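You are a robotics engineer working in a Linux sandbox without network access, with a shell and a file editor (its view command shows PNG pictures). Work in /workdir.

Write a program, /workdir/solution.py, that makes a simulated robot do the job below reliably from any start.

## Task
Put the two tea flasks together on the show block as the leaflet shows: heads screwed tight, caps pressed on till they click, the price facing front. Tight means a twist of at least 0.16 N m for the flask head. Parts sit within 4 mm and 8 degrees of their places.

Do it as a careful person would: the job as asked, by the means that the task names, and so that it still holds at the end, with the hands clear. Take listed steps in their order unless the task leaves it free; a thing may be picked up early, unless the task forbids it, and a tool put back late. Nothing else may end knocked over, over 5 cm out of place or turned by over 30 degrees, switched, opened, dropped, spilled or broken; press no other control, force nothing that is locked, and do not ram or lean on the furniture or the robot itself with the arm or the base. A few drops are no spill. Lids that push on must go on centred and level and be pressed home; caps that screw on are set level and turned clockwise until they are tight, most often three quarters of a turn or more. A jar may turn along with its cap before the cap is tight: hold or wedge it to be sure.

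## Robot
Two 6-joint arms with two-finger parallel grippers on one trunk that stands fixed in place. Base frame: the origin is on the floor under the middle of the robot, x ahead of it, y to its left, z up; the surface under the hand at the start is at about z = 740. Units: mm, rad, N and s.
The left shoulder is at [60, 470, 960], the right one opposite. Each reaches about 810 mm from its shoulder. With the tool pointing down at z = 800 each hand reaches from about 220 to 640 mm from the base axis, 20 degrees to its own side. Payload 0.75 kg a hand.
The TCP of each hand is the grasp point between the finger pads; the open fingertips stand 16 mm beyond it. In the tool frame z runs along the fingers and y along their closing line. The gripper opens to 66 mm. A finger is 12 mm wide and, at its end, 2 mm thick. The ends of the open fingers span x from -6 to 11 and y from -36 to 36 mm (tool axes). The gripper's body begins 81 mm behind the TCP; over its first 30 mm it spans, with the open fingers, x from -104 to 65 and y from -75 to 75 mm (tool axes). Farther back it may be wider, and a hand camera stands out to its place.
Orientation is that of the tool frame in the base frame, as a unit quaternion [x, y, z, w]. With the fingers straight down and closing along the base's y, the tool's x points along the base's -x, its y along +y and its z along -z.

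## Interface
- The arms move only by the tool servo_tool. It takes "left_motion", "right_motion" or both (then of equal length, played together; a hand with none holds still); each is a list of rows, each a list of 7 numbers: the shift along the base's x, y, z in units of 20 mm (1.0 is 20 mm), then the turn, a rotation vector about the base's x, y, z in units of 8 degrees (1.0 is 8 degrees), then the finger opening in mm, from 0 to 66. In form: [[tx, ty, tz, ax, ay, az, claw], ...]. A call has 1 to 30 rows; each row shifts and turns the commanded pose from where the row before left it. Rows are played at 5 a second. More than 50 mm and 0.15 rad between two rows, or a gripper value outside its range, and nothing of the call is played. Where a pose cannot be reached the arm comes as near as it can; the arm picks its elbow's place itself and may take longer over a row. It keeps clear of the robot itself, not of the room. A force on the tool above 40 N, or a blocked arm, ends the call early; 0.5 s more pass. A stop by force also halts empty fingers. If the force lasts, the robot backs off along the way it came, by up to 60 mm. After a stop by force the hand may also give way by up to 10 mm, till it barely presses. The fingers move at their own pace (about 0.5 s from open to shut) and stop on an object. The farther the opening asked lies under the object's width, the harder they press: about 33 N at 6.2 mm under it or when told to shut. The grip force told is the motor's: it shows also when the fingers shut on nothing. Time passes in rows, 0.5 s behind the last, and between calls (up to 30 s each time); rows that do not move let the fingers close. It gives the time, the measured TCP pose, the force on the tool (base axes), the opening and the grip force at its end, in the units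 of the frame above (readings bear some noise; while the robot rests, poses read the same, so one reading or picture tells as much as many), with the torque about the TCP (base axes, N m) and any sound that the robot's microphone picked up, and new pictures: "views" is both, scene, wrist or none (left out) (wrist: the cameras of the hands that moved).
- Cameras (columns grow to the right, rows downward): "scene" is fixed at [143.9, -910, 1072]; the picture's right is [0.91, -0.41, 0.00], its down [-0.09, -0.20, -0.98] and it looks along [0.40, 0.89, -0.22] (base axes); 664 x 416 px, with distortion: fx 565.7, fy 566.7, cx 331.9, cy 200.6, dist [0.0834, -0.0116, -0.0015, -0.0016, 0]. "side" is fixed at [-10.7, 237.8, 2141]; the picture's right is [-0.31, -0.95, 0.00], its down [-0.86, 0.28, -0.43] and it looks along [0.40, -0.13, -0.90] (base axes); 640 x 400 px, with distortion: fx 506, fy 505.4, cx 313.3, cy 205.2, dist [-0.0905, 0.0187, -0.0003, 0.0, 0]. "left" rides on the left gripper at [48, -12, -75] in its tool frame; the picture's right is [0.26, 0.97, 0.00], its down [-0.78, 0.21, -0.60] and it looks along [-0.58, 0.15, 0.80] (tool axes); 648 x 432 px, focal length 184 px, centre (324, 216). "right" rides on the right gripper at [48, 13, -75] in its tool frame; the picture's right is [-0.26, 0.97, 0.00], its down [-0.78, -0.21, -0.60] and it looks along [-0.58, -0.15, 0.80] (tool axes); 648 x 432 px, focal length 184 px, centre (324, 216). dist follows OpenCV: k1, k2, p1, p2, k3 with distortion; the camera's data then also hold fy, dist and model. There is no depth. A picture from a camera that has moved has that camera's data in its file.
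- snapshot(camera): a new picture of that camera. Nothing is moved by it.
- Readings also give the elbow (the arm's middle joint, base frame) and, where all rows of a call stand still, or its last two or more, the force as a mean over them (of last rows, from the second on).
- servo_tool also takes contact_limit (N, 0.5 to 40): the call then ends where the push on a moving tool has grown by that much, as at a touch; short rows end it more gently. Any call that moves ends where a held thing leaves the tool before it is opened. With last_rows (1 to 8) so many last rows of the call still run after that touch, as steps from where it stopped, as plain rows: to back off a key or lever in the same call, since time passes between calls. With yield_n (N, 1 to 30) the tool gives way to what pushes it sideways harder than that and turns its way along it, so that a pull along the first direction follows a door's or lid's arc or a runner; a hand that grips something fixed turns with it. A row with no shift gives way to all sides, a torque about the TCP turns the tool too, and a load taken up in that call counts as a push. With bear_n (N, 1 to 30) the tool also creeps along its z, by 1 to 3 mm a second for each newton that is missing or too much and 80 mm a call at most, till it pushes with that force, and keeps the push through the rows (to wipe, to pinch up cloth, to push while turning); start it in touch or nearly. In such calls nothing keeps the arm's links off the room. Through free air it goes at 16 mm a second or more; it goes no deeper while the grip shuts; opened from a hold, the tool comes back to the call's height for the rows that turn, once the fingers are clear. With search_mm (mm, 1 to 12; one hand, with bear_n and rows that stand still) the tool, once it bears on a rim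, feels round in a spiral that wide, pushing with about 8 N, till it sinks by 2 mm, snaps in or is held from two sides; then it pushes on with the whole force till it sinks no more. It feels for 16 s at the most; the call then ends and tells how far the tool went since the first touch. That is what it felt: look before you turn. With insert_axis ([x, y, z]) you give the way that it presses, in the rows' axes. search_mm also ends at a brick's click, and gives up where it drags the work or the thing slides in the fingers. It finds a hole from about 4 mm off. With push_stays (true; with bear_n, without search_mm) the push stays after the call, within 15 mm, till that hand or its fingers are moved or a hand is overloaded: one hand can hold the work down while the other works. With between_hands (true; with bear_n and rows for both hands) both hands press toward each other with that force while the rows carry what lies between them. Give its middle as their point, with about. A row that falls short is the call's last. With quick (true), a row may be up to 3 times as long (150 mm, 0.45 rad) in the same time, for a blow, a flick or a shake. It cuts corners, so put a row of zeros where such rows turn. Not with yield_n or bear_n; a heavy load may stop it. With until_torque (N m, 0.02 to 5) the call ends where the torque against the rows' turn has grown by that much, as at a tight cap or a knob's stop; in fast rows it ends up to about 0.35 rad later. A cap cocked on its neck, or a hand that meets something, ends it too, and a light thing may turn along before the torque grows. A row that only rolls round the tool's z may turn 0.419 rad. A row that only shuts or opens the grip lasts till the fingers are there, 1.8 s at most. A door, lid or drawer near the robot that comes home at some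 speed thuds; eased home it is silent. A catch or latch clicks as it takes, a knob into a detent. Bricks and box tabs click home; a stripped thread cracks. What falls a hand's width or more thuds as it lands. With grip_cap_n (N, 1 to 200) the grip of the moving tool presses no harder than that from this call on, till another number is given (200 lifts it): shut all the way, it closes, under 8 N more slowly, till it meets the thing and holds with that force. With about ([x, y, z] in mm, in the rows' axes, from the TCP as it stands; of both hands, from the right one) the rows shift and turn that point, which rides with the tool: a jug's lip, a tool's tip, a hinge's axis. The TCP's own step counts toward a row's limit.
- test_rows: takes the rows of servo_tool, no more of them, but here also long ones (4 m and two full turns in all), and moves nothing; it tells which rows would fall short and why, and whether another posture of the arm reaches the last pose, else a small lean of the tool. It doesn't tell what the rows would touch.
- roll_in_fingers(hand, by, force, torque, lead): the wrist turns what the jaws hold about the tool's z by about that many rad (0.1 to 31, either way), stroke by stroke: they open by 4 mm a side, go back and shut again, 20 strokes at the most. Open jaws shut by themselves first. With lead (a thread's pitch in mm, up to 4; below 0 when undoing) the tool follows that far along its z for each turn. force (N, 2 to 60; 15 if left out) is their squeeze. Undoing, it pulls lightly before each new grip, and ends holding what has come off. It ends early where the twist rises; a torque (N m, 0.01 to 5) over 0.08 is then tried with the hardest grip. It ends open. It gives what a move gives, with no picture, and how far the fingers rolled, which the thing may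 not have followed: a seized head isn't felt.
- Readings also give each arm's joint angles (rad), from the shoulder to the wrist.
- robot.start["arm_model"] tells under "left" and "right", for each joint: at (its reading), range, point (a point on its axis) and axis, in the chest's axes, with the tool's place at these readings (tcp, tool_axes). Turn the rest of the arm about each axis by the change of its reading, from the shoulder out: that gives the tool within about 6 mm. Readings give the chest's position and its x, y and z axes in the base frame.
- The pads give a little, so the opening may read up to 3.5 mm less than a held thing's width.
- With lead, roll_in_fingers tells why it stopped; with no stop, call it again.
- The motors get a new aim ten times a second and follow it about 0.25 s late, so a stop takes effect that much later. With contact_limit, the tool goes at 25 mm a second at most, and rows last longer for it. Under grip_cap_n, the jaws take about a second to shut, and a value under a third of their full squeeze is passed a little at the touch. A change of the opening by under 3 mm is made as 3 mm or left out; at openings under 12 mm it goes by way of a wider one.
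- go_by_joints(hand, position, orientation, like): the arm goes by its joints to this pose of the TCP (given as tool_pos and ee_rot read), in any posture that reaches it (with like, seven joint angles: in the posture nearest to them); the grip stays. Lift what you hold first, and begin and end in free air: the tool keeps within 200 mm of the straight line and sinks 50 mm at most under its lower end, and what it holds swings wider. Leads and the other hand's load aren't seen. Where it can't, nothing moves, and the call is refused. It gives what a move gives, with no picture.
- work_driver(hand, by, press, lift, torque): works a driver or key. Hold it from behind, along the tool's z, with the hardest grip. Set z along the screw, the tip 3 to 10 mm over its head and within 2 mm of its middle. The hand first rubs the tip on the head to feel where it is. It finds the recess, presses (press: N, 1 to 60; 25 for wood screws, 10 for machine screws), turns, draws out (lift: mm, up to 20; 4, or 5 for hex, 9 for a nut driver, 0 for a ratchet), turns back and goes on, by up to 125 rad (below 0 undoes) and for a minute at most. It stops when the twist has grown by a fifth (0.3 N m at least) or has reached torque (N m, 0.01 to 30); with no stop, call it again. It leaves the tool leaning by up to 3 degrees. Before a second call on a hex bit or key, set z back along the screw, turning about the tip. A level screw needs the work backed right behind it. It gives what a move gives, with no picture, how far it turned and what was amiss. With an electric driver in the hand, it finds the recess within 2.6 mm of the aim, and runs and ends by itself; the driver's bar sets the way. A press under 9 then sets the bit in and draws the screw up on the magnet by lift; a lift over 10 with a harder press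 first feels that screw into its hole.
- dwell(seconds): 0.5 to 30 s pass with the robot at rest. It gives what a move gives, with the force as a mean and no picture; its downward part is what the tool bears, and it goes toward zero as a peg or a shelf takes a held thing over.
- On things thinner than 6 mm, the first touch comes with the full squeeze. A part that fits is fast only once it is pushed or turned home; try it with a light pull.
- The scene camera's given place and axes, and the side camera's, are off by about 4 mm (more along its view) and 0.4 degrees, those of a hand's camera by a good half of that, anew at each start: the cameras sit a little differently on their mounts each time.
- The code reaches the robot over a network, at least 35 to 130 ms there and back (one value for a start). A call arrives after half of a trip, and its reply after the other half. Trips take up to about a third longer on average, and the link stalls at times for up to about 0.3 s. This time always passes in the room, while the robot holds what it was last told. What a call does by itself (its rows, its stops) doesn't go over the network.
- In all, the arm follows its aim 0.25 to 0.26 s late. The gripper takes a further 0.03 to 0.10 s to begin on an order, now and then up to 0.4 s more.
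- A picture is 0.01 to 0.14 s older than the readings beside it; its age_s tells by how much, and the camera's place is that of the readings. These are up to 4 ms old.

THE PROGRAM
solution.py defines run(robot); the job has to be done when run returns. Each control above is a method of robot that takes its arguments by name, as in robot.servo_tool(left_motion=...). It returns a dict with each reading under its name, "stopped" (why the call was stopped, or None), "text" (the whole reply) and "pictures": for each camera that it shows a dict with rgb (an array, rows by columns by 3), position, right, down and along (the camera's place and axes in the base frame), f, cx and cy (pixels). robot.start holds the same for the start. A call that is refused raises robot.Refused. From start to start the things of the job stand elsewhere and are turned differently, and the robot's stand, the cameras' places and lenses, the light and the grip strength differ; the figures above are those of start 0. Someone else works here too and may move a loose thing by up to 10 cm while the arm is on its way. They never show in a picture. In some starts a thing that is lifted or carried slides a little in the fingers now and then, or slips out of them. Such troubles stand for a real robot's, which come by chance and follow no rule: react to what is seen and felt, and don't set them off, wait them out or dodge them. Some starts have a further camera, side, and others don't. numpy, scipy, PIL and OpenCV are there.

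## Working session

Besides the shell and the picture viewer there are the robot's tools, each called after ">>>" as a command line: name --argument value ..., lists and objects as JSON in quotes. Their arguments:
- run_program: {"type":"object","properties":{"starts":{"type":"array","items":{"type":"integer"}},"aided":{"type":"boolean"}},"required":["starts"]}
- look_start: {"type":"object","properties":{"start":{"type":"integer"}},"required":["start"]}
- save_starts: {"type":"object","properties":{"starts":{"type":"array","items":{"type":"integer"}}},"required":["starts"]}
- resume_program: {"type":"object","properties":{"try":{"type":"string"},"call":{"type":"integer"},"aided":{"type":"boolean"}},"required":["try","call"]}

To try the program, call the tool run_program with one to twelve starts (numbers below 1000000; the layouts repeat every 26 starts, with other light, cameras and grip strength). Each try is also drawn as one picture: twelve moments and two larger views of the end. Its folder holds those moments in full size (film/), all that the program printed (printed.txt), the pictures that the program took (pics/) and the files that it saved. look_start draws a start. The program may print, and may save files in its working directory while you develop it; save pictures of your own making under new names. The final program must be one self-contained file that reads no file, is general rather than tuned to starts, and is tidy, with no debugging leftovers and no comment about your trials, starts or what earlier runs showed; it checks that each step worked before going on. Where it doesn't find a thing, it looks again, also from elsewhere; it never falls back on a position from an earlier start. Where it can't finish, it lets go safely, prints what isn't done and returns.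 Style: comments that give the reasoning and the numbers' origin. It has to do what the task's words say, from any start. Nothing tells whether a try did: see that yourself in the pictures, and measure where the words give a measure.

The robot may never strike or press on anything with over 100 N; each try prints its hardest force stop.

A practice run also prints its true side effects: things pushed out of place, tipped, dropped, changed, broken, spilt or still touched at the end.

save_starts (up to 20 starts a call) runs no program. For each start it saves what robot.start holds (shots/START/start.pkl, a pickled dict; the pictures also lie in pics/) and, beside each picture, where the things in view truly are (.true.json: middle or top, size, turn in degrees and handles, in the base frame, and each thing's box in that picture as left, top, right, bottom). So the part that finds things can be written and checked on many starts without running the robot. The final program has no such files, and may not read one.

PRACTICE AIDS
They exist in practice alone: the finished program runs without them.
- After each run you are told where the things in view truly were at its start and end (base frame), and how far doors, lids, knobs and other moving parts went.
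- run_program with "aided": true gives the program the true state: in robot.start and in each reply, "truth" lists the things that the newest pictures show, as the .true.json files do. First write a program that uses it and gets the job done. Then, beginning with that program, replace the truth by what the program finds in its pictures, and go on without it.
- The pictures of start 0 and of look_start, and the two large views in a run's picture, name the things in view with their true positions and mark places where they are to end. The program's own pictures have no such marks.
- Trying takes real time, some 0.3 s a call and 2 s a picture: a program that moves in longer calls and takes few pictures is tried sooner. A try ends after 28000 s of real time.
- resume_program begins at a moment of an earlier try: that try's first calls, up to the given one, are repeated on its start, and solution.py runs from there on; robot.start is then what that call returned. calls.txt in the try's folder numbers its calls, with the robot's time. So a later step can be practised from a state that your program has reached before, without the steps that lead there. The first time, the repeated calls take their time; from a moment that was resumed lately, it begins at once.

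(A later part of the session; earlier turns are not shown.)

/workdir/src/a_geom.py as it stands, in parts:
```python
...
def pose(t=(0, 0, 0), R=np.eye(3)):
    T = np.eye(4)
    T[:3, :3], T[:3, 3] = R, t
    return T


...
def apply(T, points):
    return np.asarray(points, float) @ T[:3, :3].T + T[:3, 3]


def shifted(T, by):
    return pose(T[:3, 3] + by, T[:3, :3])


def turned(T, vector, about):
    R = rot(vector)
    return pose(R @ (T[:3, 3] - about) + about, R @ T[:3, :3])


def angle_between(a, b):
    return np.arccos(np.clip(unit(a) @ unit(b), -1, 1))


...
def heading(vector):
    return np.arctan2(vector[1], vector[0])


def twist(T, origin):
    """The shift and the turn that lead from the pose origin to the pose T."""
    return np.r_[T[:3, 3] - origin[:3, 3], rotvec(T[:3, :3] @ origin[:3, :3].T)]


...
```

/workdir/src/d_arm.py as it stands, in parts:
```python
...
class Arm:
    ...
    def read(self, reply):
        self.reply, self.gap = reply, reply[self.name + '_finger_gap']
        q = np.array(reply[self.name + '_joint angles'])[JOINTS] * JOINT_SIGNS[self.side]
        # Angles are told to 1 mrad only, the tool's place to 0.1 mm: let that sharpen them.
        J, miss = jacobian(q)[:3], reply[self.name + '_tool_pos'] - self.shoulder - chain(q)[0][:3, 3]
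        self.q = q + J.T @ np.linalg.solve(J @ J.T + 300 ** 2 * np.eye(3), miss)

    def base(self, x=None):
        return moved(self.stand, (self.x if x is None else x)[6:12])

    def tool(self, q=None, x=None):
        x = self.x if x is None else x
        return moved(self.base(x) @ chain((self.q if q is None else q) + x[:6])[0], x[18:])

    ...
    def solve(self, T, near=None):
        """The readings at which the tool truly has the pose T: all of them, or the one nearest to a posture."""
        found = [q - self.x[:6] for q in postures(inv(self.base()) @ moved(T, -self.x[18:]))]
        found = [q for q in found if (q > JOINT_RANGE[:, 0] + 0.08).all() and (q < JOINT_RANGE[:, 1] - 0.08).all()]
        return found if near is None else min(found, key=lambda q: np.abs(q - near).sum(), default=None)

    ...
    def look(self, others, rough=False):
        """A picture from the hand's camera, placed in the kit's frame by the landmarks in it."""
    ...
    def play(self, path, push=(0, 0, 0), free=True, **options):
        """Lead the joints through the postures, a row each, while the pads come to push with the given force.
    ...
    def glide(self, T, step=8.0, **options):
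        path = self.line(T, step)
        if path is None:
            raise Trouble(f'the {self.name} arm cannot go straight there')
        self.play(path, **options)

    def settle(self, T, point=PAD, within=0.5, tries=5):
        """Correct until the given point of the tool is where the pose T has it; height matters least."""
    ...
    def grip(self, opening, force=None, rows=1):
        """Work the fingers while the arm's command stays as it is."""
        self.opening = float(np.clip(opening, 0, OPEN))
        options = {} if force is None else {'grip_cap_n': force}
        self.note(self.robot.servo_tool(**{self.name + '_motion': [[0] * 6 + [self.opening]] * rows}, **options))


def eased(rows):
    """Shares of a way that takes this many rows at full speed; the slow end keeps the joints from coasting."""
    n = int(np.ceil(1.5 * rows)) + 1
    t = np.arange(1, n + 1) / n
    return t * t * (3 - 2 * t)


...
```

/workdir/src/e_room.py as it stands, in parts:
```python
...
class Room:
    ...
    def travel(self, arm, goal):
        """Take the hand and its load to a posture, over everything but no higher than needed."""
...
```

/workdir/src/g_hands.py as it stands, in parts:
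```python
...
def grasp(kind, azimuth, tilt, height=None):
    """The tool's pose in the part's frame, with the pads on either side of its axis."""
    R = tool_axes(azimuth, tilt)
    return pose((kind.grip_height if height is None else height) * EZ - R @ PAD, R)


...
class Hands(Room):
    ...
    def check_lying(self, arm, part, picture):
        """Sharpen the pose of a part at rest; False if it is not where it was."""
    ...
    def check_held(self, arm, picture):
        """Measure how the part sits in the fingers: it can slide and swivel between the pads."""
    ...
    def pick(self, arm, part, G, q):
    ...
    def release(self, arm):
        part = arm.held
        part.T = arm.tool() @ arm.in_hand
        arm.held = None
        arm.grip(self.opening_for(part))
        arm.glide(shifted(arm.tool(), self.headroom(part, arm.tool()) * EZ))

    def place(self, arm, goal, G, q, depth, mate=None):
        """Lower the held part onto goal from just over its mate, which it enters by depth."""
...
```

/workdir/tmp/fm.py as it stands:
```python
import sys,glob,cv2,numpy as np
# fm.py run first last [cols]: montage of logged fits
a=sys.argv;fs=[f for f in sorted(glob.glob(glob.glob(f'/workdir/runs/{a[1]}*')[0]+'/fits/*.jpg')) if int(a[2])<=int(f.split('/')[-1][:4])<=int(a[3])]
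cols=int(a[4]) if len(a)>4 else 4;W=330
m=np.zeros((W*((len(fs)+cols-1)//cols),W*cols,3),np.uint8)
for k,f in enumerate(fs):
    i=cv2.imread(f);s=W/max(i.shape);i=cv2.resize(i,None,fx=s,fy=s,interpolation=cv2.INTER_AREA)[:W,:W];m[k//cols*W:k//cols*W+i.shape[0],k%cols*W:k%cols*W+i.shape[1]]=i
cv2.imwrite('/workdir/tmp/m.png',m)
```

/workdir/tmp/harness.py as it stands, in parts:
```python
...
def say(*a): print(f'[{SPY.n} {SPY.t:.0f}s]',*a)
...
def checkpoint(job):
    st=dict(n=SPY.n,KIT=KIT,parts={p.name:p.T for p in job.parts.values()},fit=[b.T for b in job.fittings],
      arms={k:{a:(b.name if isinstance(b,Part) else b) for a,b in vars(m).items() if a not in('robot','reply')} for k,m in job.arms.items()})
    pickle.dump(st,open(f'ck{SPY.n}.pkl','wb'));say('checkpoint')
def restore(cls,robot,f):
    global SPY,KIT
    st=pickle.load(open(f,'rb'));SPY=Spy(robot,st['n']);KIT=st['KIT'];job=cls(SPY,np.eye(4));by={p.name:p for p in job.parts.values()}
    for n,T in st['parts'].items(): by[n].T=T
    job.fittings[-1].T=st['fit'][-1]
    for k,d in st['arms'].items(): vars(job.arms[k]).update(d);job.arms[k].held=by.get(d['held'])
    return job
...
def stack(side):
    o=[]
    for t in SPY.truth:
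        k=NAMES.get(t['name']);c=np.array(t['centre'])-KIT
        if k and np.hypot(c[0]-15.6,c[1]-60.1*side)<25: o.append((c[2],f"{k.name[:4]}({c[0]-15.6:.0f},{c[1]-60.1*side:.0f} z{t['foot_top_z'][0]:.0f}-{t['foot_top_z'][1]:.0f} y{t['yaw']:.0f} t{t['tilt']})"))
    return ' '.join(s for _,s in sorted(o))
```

```bash
cd /workdir; grep -v settle runs/014_start0/printed.txt | sed -e 's/stra([^)]*) //' | sed -e 's/\s\+/ /g'
```

```text
[252 408s] press 10 pos [ 0.1 -1. 1.6] turn [-0.3 -0.6 0.4] [12.8 8.5 15.8] [26. 25. 1.] boot(-2,-2 z760-786 y8 t0) flas(-2,-2 z764-894 y-4 t0) carr(-10,-9 z875-882 y-141 t0) head(-2,-2 z883-920 y-66 t0) [([574.0, -2.0, 760.0], -91.0)]
[253 410s] stroke 10.0 pos [ 1.8 -2.9 1.7] turn [-0.5 -0.5 0.9] [16.1 11.5 17.7] [-21. 39. 15.] boot(-1,-3 z760-786 y2 t0) flas(-0,-4 z763-894 y-21 t0) carr(-11,-8 z875-882 y-158 t0) head(-1,-4 z883-920 y-85 t0) [([574.0, -2.0, 760.0], -91.0)]
[254 412s] stroke 10.1 pos [ 1.9 -0.4 1.2] turn [-0.2 -0.2 0.4] [-13. -13.6 20.1] [31. -6. 24.] boot(-2,-2 z760-786 y-10 t0) flas(-1,-2 z763-894 y-38 t0) carr(-11,-3 z875-882 y-175 t0) head(-1,-2 z883-920 y-106 t0) [([574.0, -2.0, 760.0], -91.0)]
[255 414s] stroke 10.2 pos [ 1.3 -0.9 1.1] turn [0. 0.1 0.8] [-15.1 -18.2 19.7] [32. -8. 33.] boot(-2,-2 z760-786 y-12 t0) flas(-2,-1 z763-894 y-57 t0) carr(-12,1 z875-882 y166 t0) head(-2,-2 z883-920 y-125 t0) [([574.0, -2.0, 760.0], -91.0)]
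[256 415s] unpress pos [ 1.5 -0.2 1.5] turn [-0.1 -0.3 0. ] [1. 0.7 5.3] [-18. 35. -12.] boot(-2,-2 z760-786 y-12 t0) flas(-1,-1 z764-894 y-58 t0) carr(-11,2 z875-882 y165 t0) head(-1,-1 z883-920 y-126 t0) [([574.0, -2.0, 760.0], -91.0)]
[262 424s] back pos [-0.1 -0.9 0.7] turn [-0.1 -0. -0.1] [-23.3 -14.9 -2.2] [ 15. -11. -2.] boot(-2,-2 z760-786 y-12 t0) flas(-1,-1 z764-894 y-58 t0) carr(-12,2 z876-882 y165 t0) head(-1,-1 z884-921 y-126 t0) [([574.0, -2.0, 760.0], -91.0)]
[263 425s] checkpoint
[264 426s] press 15 pos [ 1.3 -0.3 -0.1] turn [-0.4 -0.5 -0.2] [11.1 7.8 35.3] [ 18. 102. 11.] boot(-2,-2 z760-786 y-12 t0) flas(-1,-1 z763-894 y-58 t0) carr(-11,2 z875-882 y165 t0) head(-1,0 z883-920 y-126 t0) [([574.0, -2.0, 760.0], -91.0)]
[265 428s] stroke 15.0 pos [-1.6 -4.2 -0.1] turn [-1.1 -0.2 0.7] [15.6 9.6 23.9] [30. 13. 16.] boot(-2,-3 z760-786 y-18 t0) flas(-3,-4 z763-894 y-71 t0) carr(-13,1 z875-882 y152 t0) head(-3,-4 z883-920 y-145 t0) [([574.0, -2.0, 760.0], -91.0)]
[266 430s] stroke 15.1 pos [-0.5 -2.3 -0.3] turn [-0.5 0.2 0.7] [-19.4 -19.9 26.2] [ 37. -22. 21.] boot(-2,-2 z760-786 y-35 t0) flas(-3,-3 z763-894 y-90 t0) carr(-10,5 z875-882 y133 t0) head(-2,-3 z883-920 y-164 t0) [([574.0, -2.0, 760.0], -91.0)]
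[267 432s] stroke 15.2 pos [-1. -2.1 -0.3] turn [-0.1 0.6 0.5] [-18. -22. 26.4] [ 40. -25. 37.] boot(-3,-2 z760-786 y-36 t0) flas(-3,-3 z763-894 y-110 t0) carr(-7,7 z875-882 y113 t0) head(-3,-3 z883-920 y176 t0) [([574.0, -2.0, 760.0], -91.0)]
[268 433s] unpress pos [ 0.4 -0. 0.3] turn [-0.2 -0.2 0.1] [-20.5 -22.4 -1. ] [ 8. 15. 16.] boot(-2,-2 z760-786 y-36 t0) flas(-1,-1 z764-894 y-110 t0) carr(-5,9 z875-883 y113 t0) head(-1,0 z883-921 y175 t0) [([574.0, -2.0, 760.0], -91.0)]
[270 438s] back pos [-0.2 0.3 -0.4] turn [ 0.2 -0.2 -0.1] [-22.9 -14.8 -1.5] [ 6. -31. -11.] boot(-2,-2 z760-786 y-36 t0) flas(-1,-1 z764-894 y-110 t0) carr(-5,9 z876-882 y112 t0) head(-1,-1 z883-921 y175 t0) [([574.0, -2.0, 760.0], -91.0)]
[271 439s] checkpoint
 ! 272 servo_tool stopped in row 5 (right hand): the force on the tool passed its limit at 40 N (the readings are from after the stop); the commanded pose is now the measured one [('stops so far', '1, the hardest at 40 N'), ('stopped in row 5 (right hand)', 'the force on the tool passed its limit at 40 N (the readings are from after the stop); the commanded pose is now the measured one')]
Traceback (most recent call last):
 File "<string>", line 80, in run
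 File "solution.py", line 22, in run
 arm.play([arm.solve(T,arm.q)]*5,push,free=False); rep(f'press {N}',T)
 ~~~~~~~~^^^^^^^^^^^^^^^^^^^^^^^^^^^^^^^^^^^^^^^^
 File "/workdir/src/d_arm.py", line 243, in play
 raise Trouble(f'the {self.name} arm stopped: {cut_short}')
<run_path>.Trouble: the right arm stopped: stopped in row 5 (right hand): the force on the tool passed its limit at 40 N (the readings are from after the stop); the commanded pose is now the measured one
```

```bash
cd /workdir; cat > solution.py <<'E'
exec(open('/workdir/tmp/harness.py').read())
def arc(arm,T,about,angle,q=None,step=4*DEG):
    q=arm.q if q is None else q; path=[]
    for s in eased(abs(angle)/step):
        q=arm.solve(turned(T,s*angle*EZ,about),q); path.append(q)
    return path
@guarded
def run(robot):
    job=restore(Hands,robot,'/workdir/runs/013_start0/ck251.pkl')
    arm=job.arms[-1]; P=lambda k:job.parts[k,-1]; L=job.arms[1]
    F=lambda:(np.array(arm.reply['right_contact_force']),np.array(arm.reply['right_torque'])*100,np.array(arm.reply['left_torque'])*100)
    flask=P(FLASK); head=P(HEAD)
    for e in arm.extra_lag.values(): e[:]=0
    aim=lambda h: shifted(flask.T,h*EZ)@inv(arm.in_hand)
    def rep(tag,T):
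        say(tag,'pos',apply(arm.tool(),PAD)-apply(T,PAD),'turn',twist(arm.tool(),T)[3:]/DEG,*F(),stack(-1), arm.heard)
    T=aim(120); c=flask.T[:3,3]
    az=heading(T[:3,2]); mid=heading(c-arm.base()[:3,3])
    A=turned(T,(mid+30*DEG-az)*EZ,c); T=A
    G=pose(c+(-1.5,-1.5,0))@grasp(FLASK,-45*DEG,75*DEG,65); H=shifted(G,-60*G[:3,2])
    job.travel(L,min(L.solve(H),key=strain)); job.look(L); L.glide(G); L.settle(G); rep('left there',T); checkpoint(job)
    # dry stroke
    arm.grip(66)
    for rnd in range(2):
        arm.play(arc(arm,T,c,-10*DEG,step=3*DEG)); T=turned(T,-10*DEG*EZ,c)
        if rnd: arm.settle(T); arm.grip(0,33,rows=3); L.grip(0,33,rows=3); rep('gripped',T)
        for j in range(10):
            m=-5*DEG
            arm.play(arc(arm,T,c,m,step=2*DEG),free=False); T=turned(T,m*EZ,c); rep(f'stroke {rnd}.{j}',T)
        if not rnd: arm.play(arc(arm,T,c,60*DEG,step=8*DEG)); T=A
E
```

```text
(no output)
```

>>> resume_program --try "013_start0" --call 251 --aided true

```text
start 0: the program ran to its end; ended at 469 s after 39 calls; force stops 0; side effects: fl body green is still touched; fl head green is still touched; picture: runs/015_start0/film.png
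truly, at the start (base frame, mm): flask boot middle [404.0, 378.0, 761.0], turned -73.0 degrees; tea flask middle [648.0, 217.0, 813.0], turned 51.0 degrees; tea strainer middle [561.0, 357.0, 773.0], turned 26.0 degrees; carry ring middle [484.0, 175.0, 759.0], turned 0.0 degrees; flask boot middle [323.0, -112.0, 753.0], turned 39.0 degrees; tea flask middle [634.0, -217.0, 813.0], turned 39.0 degrees; tea strainer middle [709.0, -303.0, 773.0], turned -123.0 degrees; carry ring middle [484.0, -175.0, 759.0], turned 0.0 degrees; price sign middle [428.0, 0.0, 772.0], turned -90.0 degrees; flask head middle [649.0, 393.0, 766.0], turned -23.0 degrees; spout cap middle [473.0, 370.0, 757.0], turned -90.0 degrees; flask head middle [659.0, -396.0, 766.0], turned 137.0 degrees; spout cap middle [473.0, -370.0, 757.0], turned -90.0 degrees
truly, at the end (base frame, mm): flask boot middle [404.0, 378.0, 761.0], turned -73.0 degrees; tea flask middle [648.0, 217.0, 813.0], turned 51.0 degrees; tea strainer middle [561.0, 357.0, 773.0], turned 26.0 degrees; carry ring middle [484.0, 175.0, 759.0], turned 0.0 degrees; flask boot middle [592.0, -49.0, 773.0], turned 2.0 degrees; tea flask middle [597.0, -52.0, 832.0], turned -18.0 degrees; carry ring middle [591.0, -60.0, 882.0], turned -152.0 degrees; price sign middle [428.0, 0.0, 772.0], turned -90.0 degrees; flask head middle [649.0, 393.0, 766.0], turned -23.0 degrees; spout cap middle [473.0, 370.0, 757.0], turned -90.0 degrees; flask head middle [603.0, -57.0, 904.0], turned -100.0 degrees; spout cap middle [473.0, -370.0, 757.0], turned -90.0 degrees; show block middle [577.0, 9.0, 760.0], turned -90.0 degrees; blue kit board middle [553.0, 0.0, 750.0], turned -90.0 degrees; flask leaflet middle [833.0, 0.0, 873.0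], turned -90.0 degrees
0.4 -0. ]
[280 453s] gripped pos [0.8 0.3 1. ] turn [ 0.1 -0.4  0.2] [-8.3 -6.6  1.4] [-10. -23.  -3.] [-5. -1.  4.] boot(2,6 z760-786 y8 t0) flas(2,5 z764-894 y-3 t0) carr(-6,-1 z875-882 y-141 t0) head(2,5 z883-921 y-65 t0) 
[281 455s] stroke 1.0 pos [-0.9 -0.5  0.7] turn [ 0.1 -0.2  0.5] [22.3 15.   1.2] [-11.  23.  24.] [  4.  25. -14.] boot(2,5 z760-786 y8 t0) flas(1,5 z764-894 y-4 t0) carr(-7,-2 z875-882 y-141 t0) head(1,4 z883-921 y-70 t0) 
[282 456s] stroke 1.1 pos [-1.2  0.   0.6] turn [-0.2 -0.1  1. ] [22.2 14.9  1. ] [-8. 28. 28.] [  2.  30. -22.] boot(2,5 z760-786 y8 t0) flas(1,5 z764-894 y-4 t0) carr(-7,-2 z875-882 y-141 t0) head(1,5 z883-921 y-74 t0) 
[283 458s] stroke 1.2 pos [-1.5  0.9  0.7] turn [-0.3 -0.1  1.1] [17.5 14.1  0.7] [-10.  31.  32.] [  3.  20. -32.] boot(2,5 z760-786 y8 t0) flas(1,5 z764-894 y-4 t0) carr(-7,-2 z875-882 y-138 t0) head(1,5 z883-920 y-79 t0) 
[284 460s] stroke 1.3 pos [-2.8  0.7  0.9] turn [-0.3 -0.4  0.8] [19.3 16.8  0.6] [-12.  28.  29.] [  6.  20. -28.] boot(2,5 z760-786 y7 t0) flas(1,5 z764-894 y-4 t0) carr(-8,-2 z875-883 y-138 t0) head(-0,4 z883-921 y-84 t0) 
[285 461s] stroke 1.4 pos [-3.   2.9  0.8] turn [-0.8 -0.   1.6] [-15.4 -12.    0.6] [21. -1. 59.] [-11.  20. -47.] boot(2,6 z760-786 y6 t0) flas(1,6 z764-894 y-6 t0) carr(-8,0 z875-883 y-140 t0) head(1,6 z883-921 y-88 t0) 
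[286 463s] stroke 1.5 pos [-3.8  3.8  0.9] turn [-0.9 -0.2  1.8] [-20.3 -17.2   0.4] [26. 12. 65.] [-17.  11. -54.] boot(2,6 z760-786 y2 t0) flas(1,6 z764-895 y-11 t1) carr(-9,1 z875-883 y-145 t1) head(-0,7 z883-921 y-93 t1) 
[287 464s] stroke 1.6 pos [-2.5  2.9  1.2] turn [-0.7 -0.2  2.4] [-7.2 -7.9  3.9] [ 87.  55. 156.] [-113.   12. -162.] boot(2,5 z760-786 y0 t0) flas(2,5 z764-895 y-15 t0) carr(-8,0 z876-883 y-150 t0) head(2,5 z884-921 y-97 t1) 
[288 466s] stroke 1.7 pos [-1.5  2.2  3.2] turn [-0.8 -0.3  3. ] [-19.1 -22.5   1. ] [193.  56. 263.] [-209.  -26. -249.] boot(2,4 z760-786 y0 t0) flas(2,4 z765-896 y-18 t1) carr(-7,0 z877-885 y-152 t1) head(3,5 z885-923 y-100 t1) 
[289 468s] stroke 1.8 pos [-0.3  1.6  4.4] turn [-1.  -0.8  3.2] [-19.3 -25.2  -0.1] [225. -33. 289.] [-273.   23. -270.] boot(1,6 z760-787 y1 t1) flas(4,6 z765-898 y-18 t3) carr(-4,0 z876-887 y-153 t3) head(7,4 z884-925 y-100 t3) 
[290 469s] stroke 1.9 pos [1.9 1.7 6.2] turn [-2.1 -1.1  4.2] [-15.2 -19.9  -0.2] [ 228. -116.  334.] [-295.  128. -311.] boot(1,11 z760-787 y2 t1) flas(6,8 z764-900 y-18 t6) carr(-0,0 z874-890 y-152 t6) head(12,3 z882-926 y-100 t6)
```

```bash
cd /workdir; grep -v settle runs/015_start0/printed.txt | sed -e 's/stra([^)]*) //' -e 's/carr([^)]*) //' -e 's/boot([^)]*) //'| sed -e 's/\s\+/ /g'
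```

```text
[259 422s] left there pos [ 0.8 -1.2 2. ] turn [-0.5 -0. 0.1] [-23.6 -16.3 0.3] [ 24. -21. -8.] [-2. -1. -1.] flas(-2,-2 z764-894 y-5 t0) head(-1,-2 z883-921 y-66 t0) 
[259 422s] checkpoint
[262 426s] stroke 0.0 pos [-0.2 -0.2 -0.7] turn [-0. -0.1 0.1] [23.3 16.5 -1.2] [-14. 20. 4.] [-17. -14. -4.] flas(-2,-2 z764-894 y-5 t0) head(-2,-2 z884-921 y-66 t0) 
[263 427s] stroke 0.1 pos [-0.4 -1.7 -1.9] turn [-0.1 0.2 0. ] [ 5.7 3.4 -4.9] [8. 1. 4.] [-17. -13. -1.] flas(-2,-2 z764-894 y-5 t0) head(-2,-2 z884-921 y-66 t0) 
[264 429s] stroke 0.2 pos [ 0.4 -1. -0.5] turn [ 0.3 -0.1 -0.1] [16.5 12. -3.5] [ 21. -21. -1.] [-13. -13. 0.] flas(-2,-2 z764-894 y-5 t0) head(-2,-2 z884-921 y-66 t0) 
[265 431s] stroke 0.3 pos [-0.6 -1. -2. ] turn [-0. 0.1 0.2] [ 0. -1.3 -5.6] [ 25. -18. 5.] [-15. -11. -1.] flas(-2,-2 z764-894 y-5 t0) head(-2,-2 z884-921 y-66 t0) 
[266 432s] stroke 0.4 pos [ 1.2 0.1 -0.3] turn [ 0.3 -0.2 -0. ] [-9.7 -9.5 0.8] [ 22. -16. 5.] [-12. -9. 0.] flas(-2,-2 z764-894 y-5 t0) head(-2,-2 z884-921 y-66 t0) 
[267 434s] stroke 0.5 pos [ 1.2 -0.9 -1.4] turn [-0. -0.2 0. ] [-13.2 -13.6 -1. ] [ 24. -17. 4.] [-16. -9. 0.] flas(-2,-2 z764-894 y-5 t0) head(-2,-2 z884-921 y-66 t0) 
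[268 435s] stroke 0.6 pos [ 2.4 -2.6 -0.9] turn [-0.2 -0.3 0.3] [-19.6 -19.3 -0.9] [ 42. -18. 42.] [-38. -1. -31.] flas(-2,-2 z764-894 y-5 t0) head(-2,-2 z884-921 y-66 t0) 
[269 437s] stroke 0.7 pos [ 4. -4.3 0.2] turn [-0.8 -0.6 0.7] [-3.5 -6.8 3.6] [ 8. 17. 46.] [-67. 30. -61.] flas(-1,-1 z764-894 y-4 t0) head(-0,0 z883-921 y-66 t0) 
[270 439s] stroke 0.8 pos [ 4.4 -5.8 1. ] turn [-1.3 -0.7 1.1] [-15.1 -18.2 1.8] [ 52. -6. 104.] [-123. 52. -97.] flas(2,2 z764-895 y-5 t1) head(4,1 z883-922 y-66 t1) 
[271 440s] stroke 0.9 pos [ 4.7 -6.6 1.3] turn [-1.8 -0.5 1.8] [-22.7 -27.9 -0.4] [ 96. -70. 158.] [-156. 88. -134.] flas(6,5 z763-897 y-4 t3) head(8,1 z883-923 y-66 t3) 
[280 453s] gripped pos [0.8 0.3 1. ] turn [ 0.1 -0.4 0.2] [-8.3 -6.6 1.4] [-10. -23. -3.] [-5. -1. 4.] flas(2,5 z764-894 y-3 t0) head(2,5 z883-921 y-65 t0) 
[281 455s] stroke 1.0 pos [-0.9 -0.5 0.7] turn [ 0.1 -0.2 0.5] [22.3 15. 1.2] [-11. 23. 24.] [ 4. 25. -14.] flas(1,5 z764-894 y-4 t0) head(1,4 z883-921 y-70 t0) 
[282 456s] stroke 1.1 pos [-1.2 0. 0.6] turn [-0.2 -0.1 1. ] [22.2 14.9 1. ] [-8. 28. 28.] [ 2. 30. -22.] flas(1,5 z764-894 y-4 t0) head(1,5 z883-921 y-74 t0) 
[283 458s] stroke 1.2 pos [-1.5 0.9 0.7] turn [-0.3 -0.1 1.1] [17.5 14.1 0.7] [-10. 31. 32.] [ 3. 20. -32.] flas(1,5 z764-894 y-4 t0) head(1,5 z883-920 y-79 t0) 
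[284 460s] stroke 1.3 pos [-2.8 0.7 0.9] turn [-0.3 -0.4 0.8] [19.3 16.8 0.6] [-12. 28. 29.] [ 6. 20. -28.] flas(1,5 z764-894 y-4 t0) head(-0,4 z883-921 y-84 t0) 
[285 461s] stroke 1.4 pos [-3. 2.9 0.8] turn [-0.8 -0. 1.6] [-15.4 -12. 0.6] [21. -1. 59.] [-11. 20. -47.] flas(1,6 z764-894 y-6 t0) head(1,6 z883-921 y-88 t0) 
[286 463s] stroke 1.5 pos [-3.8 3.8 0.9] turn [-0.9 -0.2 1.8] [-20.3 -17.2 0.4] [26. 12. 65.] [-17. 11. -54.] flas(1,6 z764-895 y-11 t1) head(-0,7 z883-921 y-93 t1) 
[287 464s] stroke 1.6 pos [-2.5 2.9 1.2] turn [-0.7 -0.2 2.4] [-7.2 -7.9 3.9] [ 87. 55. 156.] [-113. 12. -162.] flas(2,5 z764-895 y-15 t0) head(2,5 z884-921 y-97 t1) 
[288 466s] stroke 1.7 pos [-1.5 2.2 3.2] turn [-0.8 -0.3 3. ] [-19.1 -22.5 1. ] [193. 56. 263.] [-209. -26. -249.] flas(2,4 z765-896 y-18 t1) head(3,5 z885-923 y-100 t1) 
[289 468s] stroke 1.8 pos [-0.3 1.6 4.4] turn [-1. -0.8 3.2] [-19.3 -25.2 -0.1] [225. -33. 289.] [-273. 23. -270.] flas(4,6 z765-898 y-18 t3) head(7,4 z884-925 y-100 t3) 
[290 469s] stroke 1.9 pos [1.9 1.7 6.2] turn [-2.1 -1.1 4.2] [-15.2 -19.9 -0.2] [ 228. -116. 334.] [-295. 128. -311.] flas(6,8 z764-900 y-18 t6) head(12,3 z882-926 y-100 t6) 
```

```bash
cd /workdir; cat > solution.py <<'E'
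exec(open('/workdir/tmp/harness.py').read())
@guarded
def run(robot):
    job=restore(Hands,robot,'/workdir/runs/014_start0/ck271.pkl')
    arm=job.arms[-1]; P=lambda k:job.parts[k,-1]
    F=lambda:(np.array(arm.reply['right_contact_force']),np.array(arm.reply['right_torque'])*100)
    flask=P(FLASK); head=P(HEAD); cap=P(CAP)
    for e in arm.extra_lag.values(): e[:]=0
    arm.grip(66); arm.glide(shifted(arm.tool(),50*EZ))
    flask.T=pose((14.5,-61,764)); head.T=shifted(flask.T,119.5*EZ); P(RING).T=pose((14.5,-61,876),rot(112*DEG*EZ)); P(STRAINER).T=None
    job.check_lying(arm,head,job.look(arm))
    goal=shifted(head.T,23.5*EZ); part=cap
    plan=job.plan(arm,part,part.T,goal); say(part.name,'plan',plan[0],plan[1][2],plan[2][2],'tilt',angle_between(plan[1][1][:3,2],-EZ)/DEG)
    job.pick(arm,part,*plan[1][1:]); checkpoint(job)
    G,q=plan[2][1:]
    spin = G @ arm.in_hand
    arm.in_hand = arm.in_hand @ pose(R=rot(-np.arctan2(spin[1, 0] - spin[0, 1], spin[0, 0] + spin[1, 1]) * EZ))
    aim=lambda h: pose(apply(head.T,h*EZ))@inv(arm.in_hand)
    job.travel(arm,arm.solve(aim(62),q)); arm.glide(aim(45))
    for _ in range(2):
        p=job.look(arm); job.check_held(arm,p); job.check_lying(arm,head,p); arm.settle(aim(42),arm.in_hand[:3,3])
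    checkpoint(job)
    def rep(tag): say(tag,apply(arm.tool(),arm.in_hand[:3,3])-head.T[:3,3],*F(),stack(-1),arm.heard)
    for h in (36,32,28,24):
        arm.glide(aim(h),step=3,free=False); rep(h)
    p=job.look(arm); job.check_held(arm,p); checkpoint(job)
    for N in (3,6,9,12,15,18,21,24):
        arm.play([arm.solve(aim(24),arm.q)]*2,(0,0,-N),free=False); rep(f'N{N}')
    arm.play([arm.solve(aim(24),arm.q)]*4,free=False); rep('relax')
    job.release(arm); job.check_lying(arm,cap,job.look(arm)); rep('end'); checkpoint(job)
E
```

```text
(no output)
```

>>> resume_program --try "014_start0" --call 271 --aided true

```text
start 0: the program ran to its end; ended at 440 s after 1 calls; force stops 0; side effects: none; picture: runs/016_start0/film.png
truly, at the start (base frame, mm): flask boot middle [404.0, 378.0, 761.0], turned -73.0 degrees; tea flask middle [648.0, 217.0, 813.0], turned 51.0 degrees; tea strainer middle [561.0, 357.0, 773.0], turned 26.0 degrees; carry ring middle [484.0, 175.0, 759.0], turned 0.0 degrees; flask boot middle [323.0, -112.0, 753.0], turned 39.0 degrees; tea flask middle [634.0, -217.0, 813.0], turned 39.0 degrees; tea strainer middle [709.0, -303.0, 773.0], turned -123.0 degrees; carry ring middle [484.0, -175.0, 759.0], turned 0.0 degrees; price sign middle [428.0, 0.0, 772.0], turned -90.0 degrees; flask head middle [649.0, 393.0, 766.0], turned -23.0 degrees; spout cap middle [473.0, 370.0, 757.0], turned -90.0 degrees; flask head middle [659.0, -396.0, 766.0], turned 137.0 degrees; spout cap middle [473.0, -370.0, 757.0], turned -90.0 degrees
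truly, at the end (base frame, mm): flask boot middle [404.0, 378.0, 761.0], turned -73.0 degrees; tea flask middle [648.0, 217.0, 813.0], turned 51.0 degrees; tea strainer middle [561.0, 357.0, 773.0], turned 26.0 degrees; carry ring middle [484.0, 175.0, 759.0], turned 0.0 degrees; flask boot middle [589.0, -62.0, 773.0], turned -36.0 degrees; tea flask middle [590.0, -61.0, 829.0], turned -110.0 degrees; carry ring middle [586.0, -51.0, 879.0], turned 112.0 degrees; price sign middle [428.0, 0.0, 772.0], turned -90.0 degrees; flask head middle [649.0, 393.0, 766.0], turned -23.0 degrees; spout cap middle [473.0, 370.0, 757.0], turned -90.0 degrees; flask head middle [590.0, -61.0, 902.0], turned 175.0 degrees; spout cap middle [473.0, -370.0, 757.0], turned -90.0 degrees; show block middle [574.0, -2.0, 760.0], turned -91.0 degrees; blue kit board middle [553.0, 0.0, 750.0], turned -90.0 degrees; flask leaflet middle [833.0, 0.0, 873.0], turned -90.0 degrees
Traceback (most recent call last):
  File "<string>", line 80, in run
  File "solution.py", line 9, in run
    arm.grip(66); arm.glide(shifted(arm.tool(),50*EZ))
                  ~~~~~~~~~^^^^^^^^^^^^^^^^^^^^^^^^^^^
  File "/workdir/src/d_arm.py", line 264, in glide
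    raise Trouble(f'the {self.name} arm cannot go straight there')
<run_path>.Trouble: the right arm cannot go straight there
```

```bash
cd /workdir; cat runs/016_start0/printed.txt | sed -e 's/stra([^)]*) //' -e 's/carr([^)]*) //' -e 's/boot([^)]*) //'| sed -e 's/\s\+/ /g'; python3 tmp/fm.py 016 0 999 5
```

```text
Traceback (most recent call last):
 File "<string>", line 80, in run
 File "solution.py", line 9, in run
 arm.grip(66); arm.glide(shifted(arm.tool(),50*EZ))
 ~~~~~~~~~^^^^^^^^^^^^^^^^^^^^^^^^^^^
 File "/workdir/src/d_arm.py", line 264, in glide
 raise Trouble(f'the {self.name} arm cannot go straight there')
<run_path>.Trouble: the right arm cannot go straight thereTraceback (most recent call last):
  File "/workdir/tmp/fm.py", line 8, in <module>
    cv2.imwrite('/workdir/tmp/m.png',m)
    ~~~~~~~~~~~^^^^^^^^^^^^^^^^^^^^^^^^
cv2.error: OpenCV(4.12.0) /io/opencv/modules/imgcodecs/src/loadsave.cpp:1146: error: (-215:Assertion failed) !_img.empty() in function 'imwrite'
```

View /workdir/tmp/m.png

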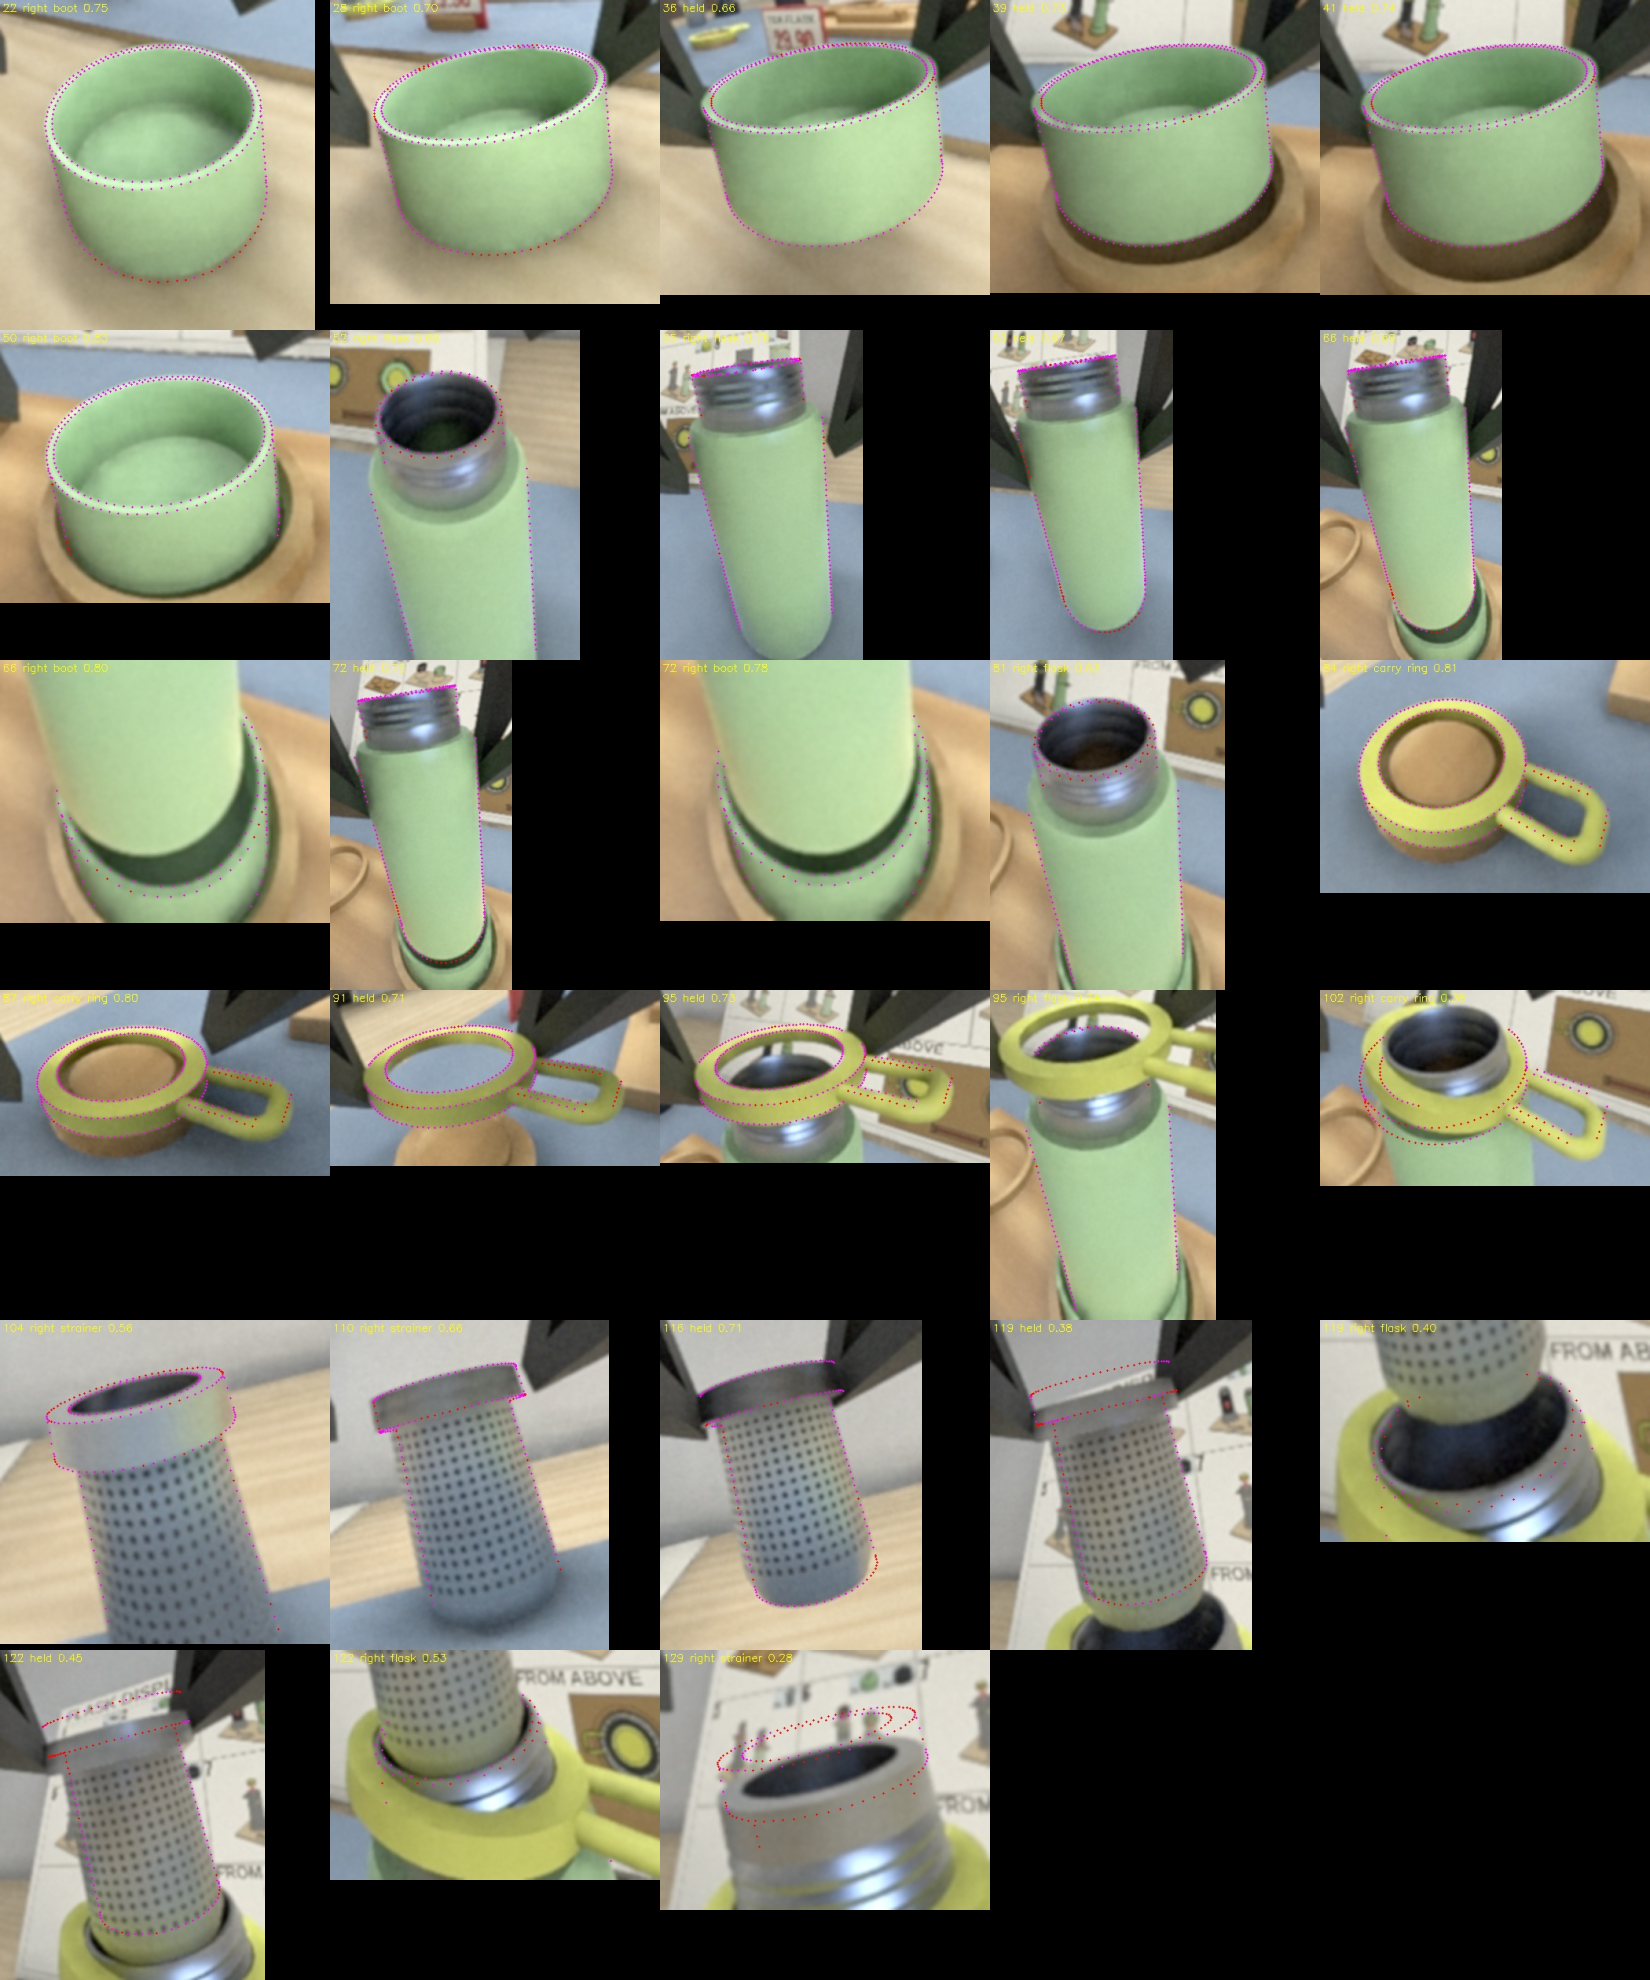

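```bash
cd /workdir; python3 - <<'E'
s=open('solution.py').read()
s=s.replace("arm.glide(shifted(arm.tool(),50*EZ))","arm.glide(shifted(arm.tool(),-55*arm.tool()[:3,2]))")
s+='''
    part=job.parts[SIGN,0]; goal=pose((-46,0,760))
    plan=job.plan(arm,part,part.T,goal); say(part.name,'plan',plan[0],plan[1][2],plan[2][2],'tilt',angle_between(plan[1][1][:3,2],-EZ)/DEG)
    job.pick(arm,part,*plan[1][1:]); checkpoint(job)
    job.place(arm,goal,*plan[2][1:],12); say('placed',apply(arm.tool(),arm.in_hand[:3,3])-goal[:3,3])
    job.release(arm); job.check_lying(arm,part,job.look(arm)); checkpoint(job)
'''
open('solution.py','w').write(s)
E
```

```text
(no output)
```

>>> resume_program --try "014_start0" --call 271 --aided true

```text
start 0: the program ran to its end; ended at 507 s after 42 calls; force stops 1, the hardest at 40 N; side effects: fl head green is still touched; fl cap green is still touched; picture: runs/017_start0/film.png
truly, at the start (base frame, mm): flask boot middle [404.0, 378.0, 761.0], turned -73.0 degrees; tea flask middle [648.0, 217.0, 813.0], turned 51.0 degrees; tea strainer middle [561.0, 357.0, 773.0], turned 26.0 degrees; carry ring middle [484.0, 175.0, 759.0], turned 0.0 degrees; flask boot middle [323.0, -112.0, 753.0], turned 39.0 degrees; tea flask middle [634.0, -217.0, 813.0], turned 39.0 degrees; tea strainer middle [709.0, -303.0, 773.0], turned -123.0 degrees; carry ring middle [484.0, -175.0, 759.0], turned 0.0 degrees; price sign middle [428.0, 0.0, 772.0], turned -90.0 degrees; flask head middle [649.0, 393.0, 766.0], turned -23.0 degrees; spout cap middle [473.0, 370.0, 757.0], turned -90.0 degrees; flask head middle [659.0, -396.0, 766.0], turned 137.0 degrees; spout cap middle [473.0, -370.0, 757.0], turned -90.0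 degrees
truly, at the end (base frame, mm): flask boot middle [404.0, 378.0, 761.0], turned -73.0 degrees; tea flask middle [648.0, 217.0, 813.0], turned 51.0 degrees; tea strainer middle [561.0, 357.0, 773.0], turned 26.0 degrees; carry ring middle [484.0, 175.0, 759.0], turned 0.0 degrees; flask boot middle [588.0, -62.0, 773.0], turned -37.0 degrees; tea flask middle [588.0, -63.0, 829.0], turned -111.0 degrees; carry ring middle [584.0, -53.0, 879.0], turned 112.0 degrees; price sign middle [428.0, 0.0, 772.0], turned -90.0 degrees; flask head middle [649.0, 393.0, 766.0], turned -23.0 degrees; spout cap middle [473.0, 370.0, 757.0], turned -90.0 degrees; flask head middle [587.0, -63.0, 902.0], turned 175.0 degrees; spout cap middle [587.0, -63.0, 919.0], turned -61.0 degrees; show block middle [574.0, -2.0, 760.0], turned -91.0 degrees; blue kit board middle [553.0, 0.0, 750.0], turned -90.0 degrees; flask leaflet middle [833.0, 0.0, 873.0], turned -90.0 degrees
86 y-36 t0) flas(-1,-1 z764-894 y-110 t0) carr(-5,8 z875-882 y112 t0) head(-2,-1 z883-921 y175 t0) cap(-2,-1 z913-932 y-60 t2) 
[306 499s]  held 0.71 132 [ 0.1  0.2 -0.2 -0.1 -0.   0.2] gap 32.8 est-true [0.1 1.6 0. ] tilt 0.6/1 yaw -0/-60.0 z [912.0, 932.0]
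[306 499s] checkpoint
[307 500s] N3 [-0.2  0.2 24.4] [-10.8  -8.3   5.7] [18. -7. -1.] boot(-2,-2 z760-786 y-36 t0) flas(-2,-1 z764-894 y-110 t0) carr(-5,8 z875-882 y112 t0) head(-2,-2 z883-921 y175 t0) cap(-3,-2 z909-928 y-60 t1) 
[308 501s] N6 [-0.1  0.5 24.1] [-5.3 -5.3 12.7] [-3. 18. -4.] boot(-2,-2 z760-786 y-36 t0) flas(-2,-1 z764-894 y-110 t0) carr(-5,8 z875-882 y112 t0) head(-2,-2 z883-920 y175 t0) cap(-2,-2 z909-928 y-60 t1) 
[309 502s] N9 [-1.8 -1.  24. ] [11.2  9.6 12.3] [ 25. -24.  -3.] boot(-2,-2 z760-786 y-36 t0) flas(-2,-2 z763-894 y-110 t1) carr(-6,7 z875-883 y112 t1) head(-3,-3 z883-921 y175 t1) cap(-4,-3 z909-928 y-60 t0) 
[310 503s] N12 [-1.7 -0.6 23.6] [-11.9 -11.7  22.6] [28.  0. -7.] boot(-2,-2 z760-786 y-36 t0) flas(-3,-2 z763-894 y-110 t1) carr(-7,8 z875-882 y112 t1) head(-3,-2 z883-921 y175 t1) cap(-4,-3 z909-928 y-60 t1) 
[311 504s] N15 [-1.6 -0.7 21.7] [-8.9 -9.2 27.1] [ 46. -26.  -5.] boot(-2,-2 z760-786 y-37 t0) flas(-3,-2 z763-894 y-111 t0) carr(-6,7 z875-882 y112 t0) head(-3,-3 z883-920 y175 t0) cap(-4,-3 z909-927 y-61 t0) 
[312 505s] N18 [-2.3 -1.  21.4] [12.6 11.5 27.8] [ 49. -49.   0.] boot(-3,-2 z760-786 y-37 t0) flas(-3,-3 z763-894 y-111 t1) carr(-7,7 z875-882 y112 t1) head(-4,-3 z883-920 y175 t1) cap(-4,-3 z909-927 y-61 t0) 
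   ! 313 servo_tool stopped in row 2 (right hand): the force on the tool passed its limit at 40 N (the readings are from after the stop); the commanded pose is now the measured one [('stops so far', '1, the hardest at 40 N'), ('stopped in row 2 (right hand)', 'the force on the tool passed its limit at 40 N (the readings are from after the stop); the commanded pose is now the measured one')]
Traceback (most recent call last):
  File "<string>", line 80, in run
  File "solution.py", line 28, in run
    arm.play([arm.solve(aim(24),arm.q)]*2,(0,0,-N),free=False); rep(f'N{N}')
    ~~~~~~~~^^^^^^^^^^^^^^^^^^^^^^^^^^^^^^^^^^^^^^^^^^^^^^^^^^
  File "/workdir/src/d_arm.py", line 243, in play
    raise Trouble(f'the {self.name} arm stopped: {cut_short}')
<run_path>.Trouble: the right arm stopped: stopped in row 2 (right hand): the force on the tool passed its limit at 40 N (the readings are from after the stop); the commanded pose is now the measured one
```

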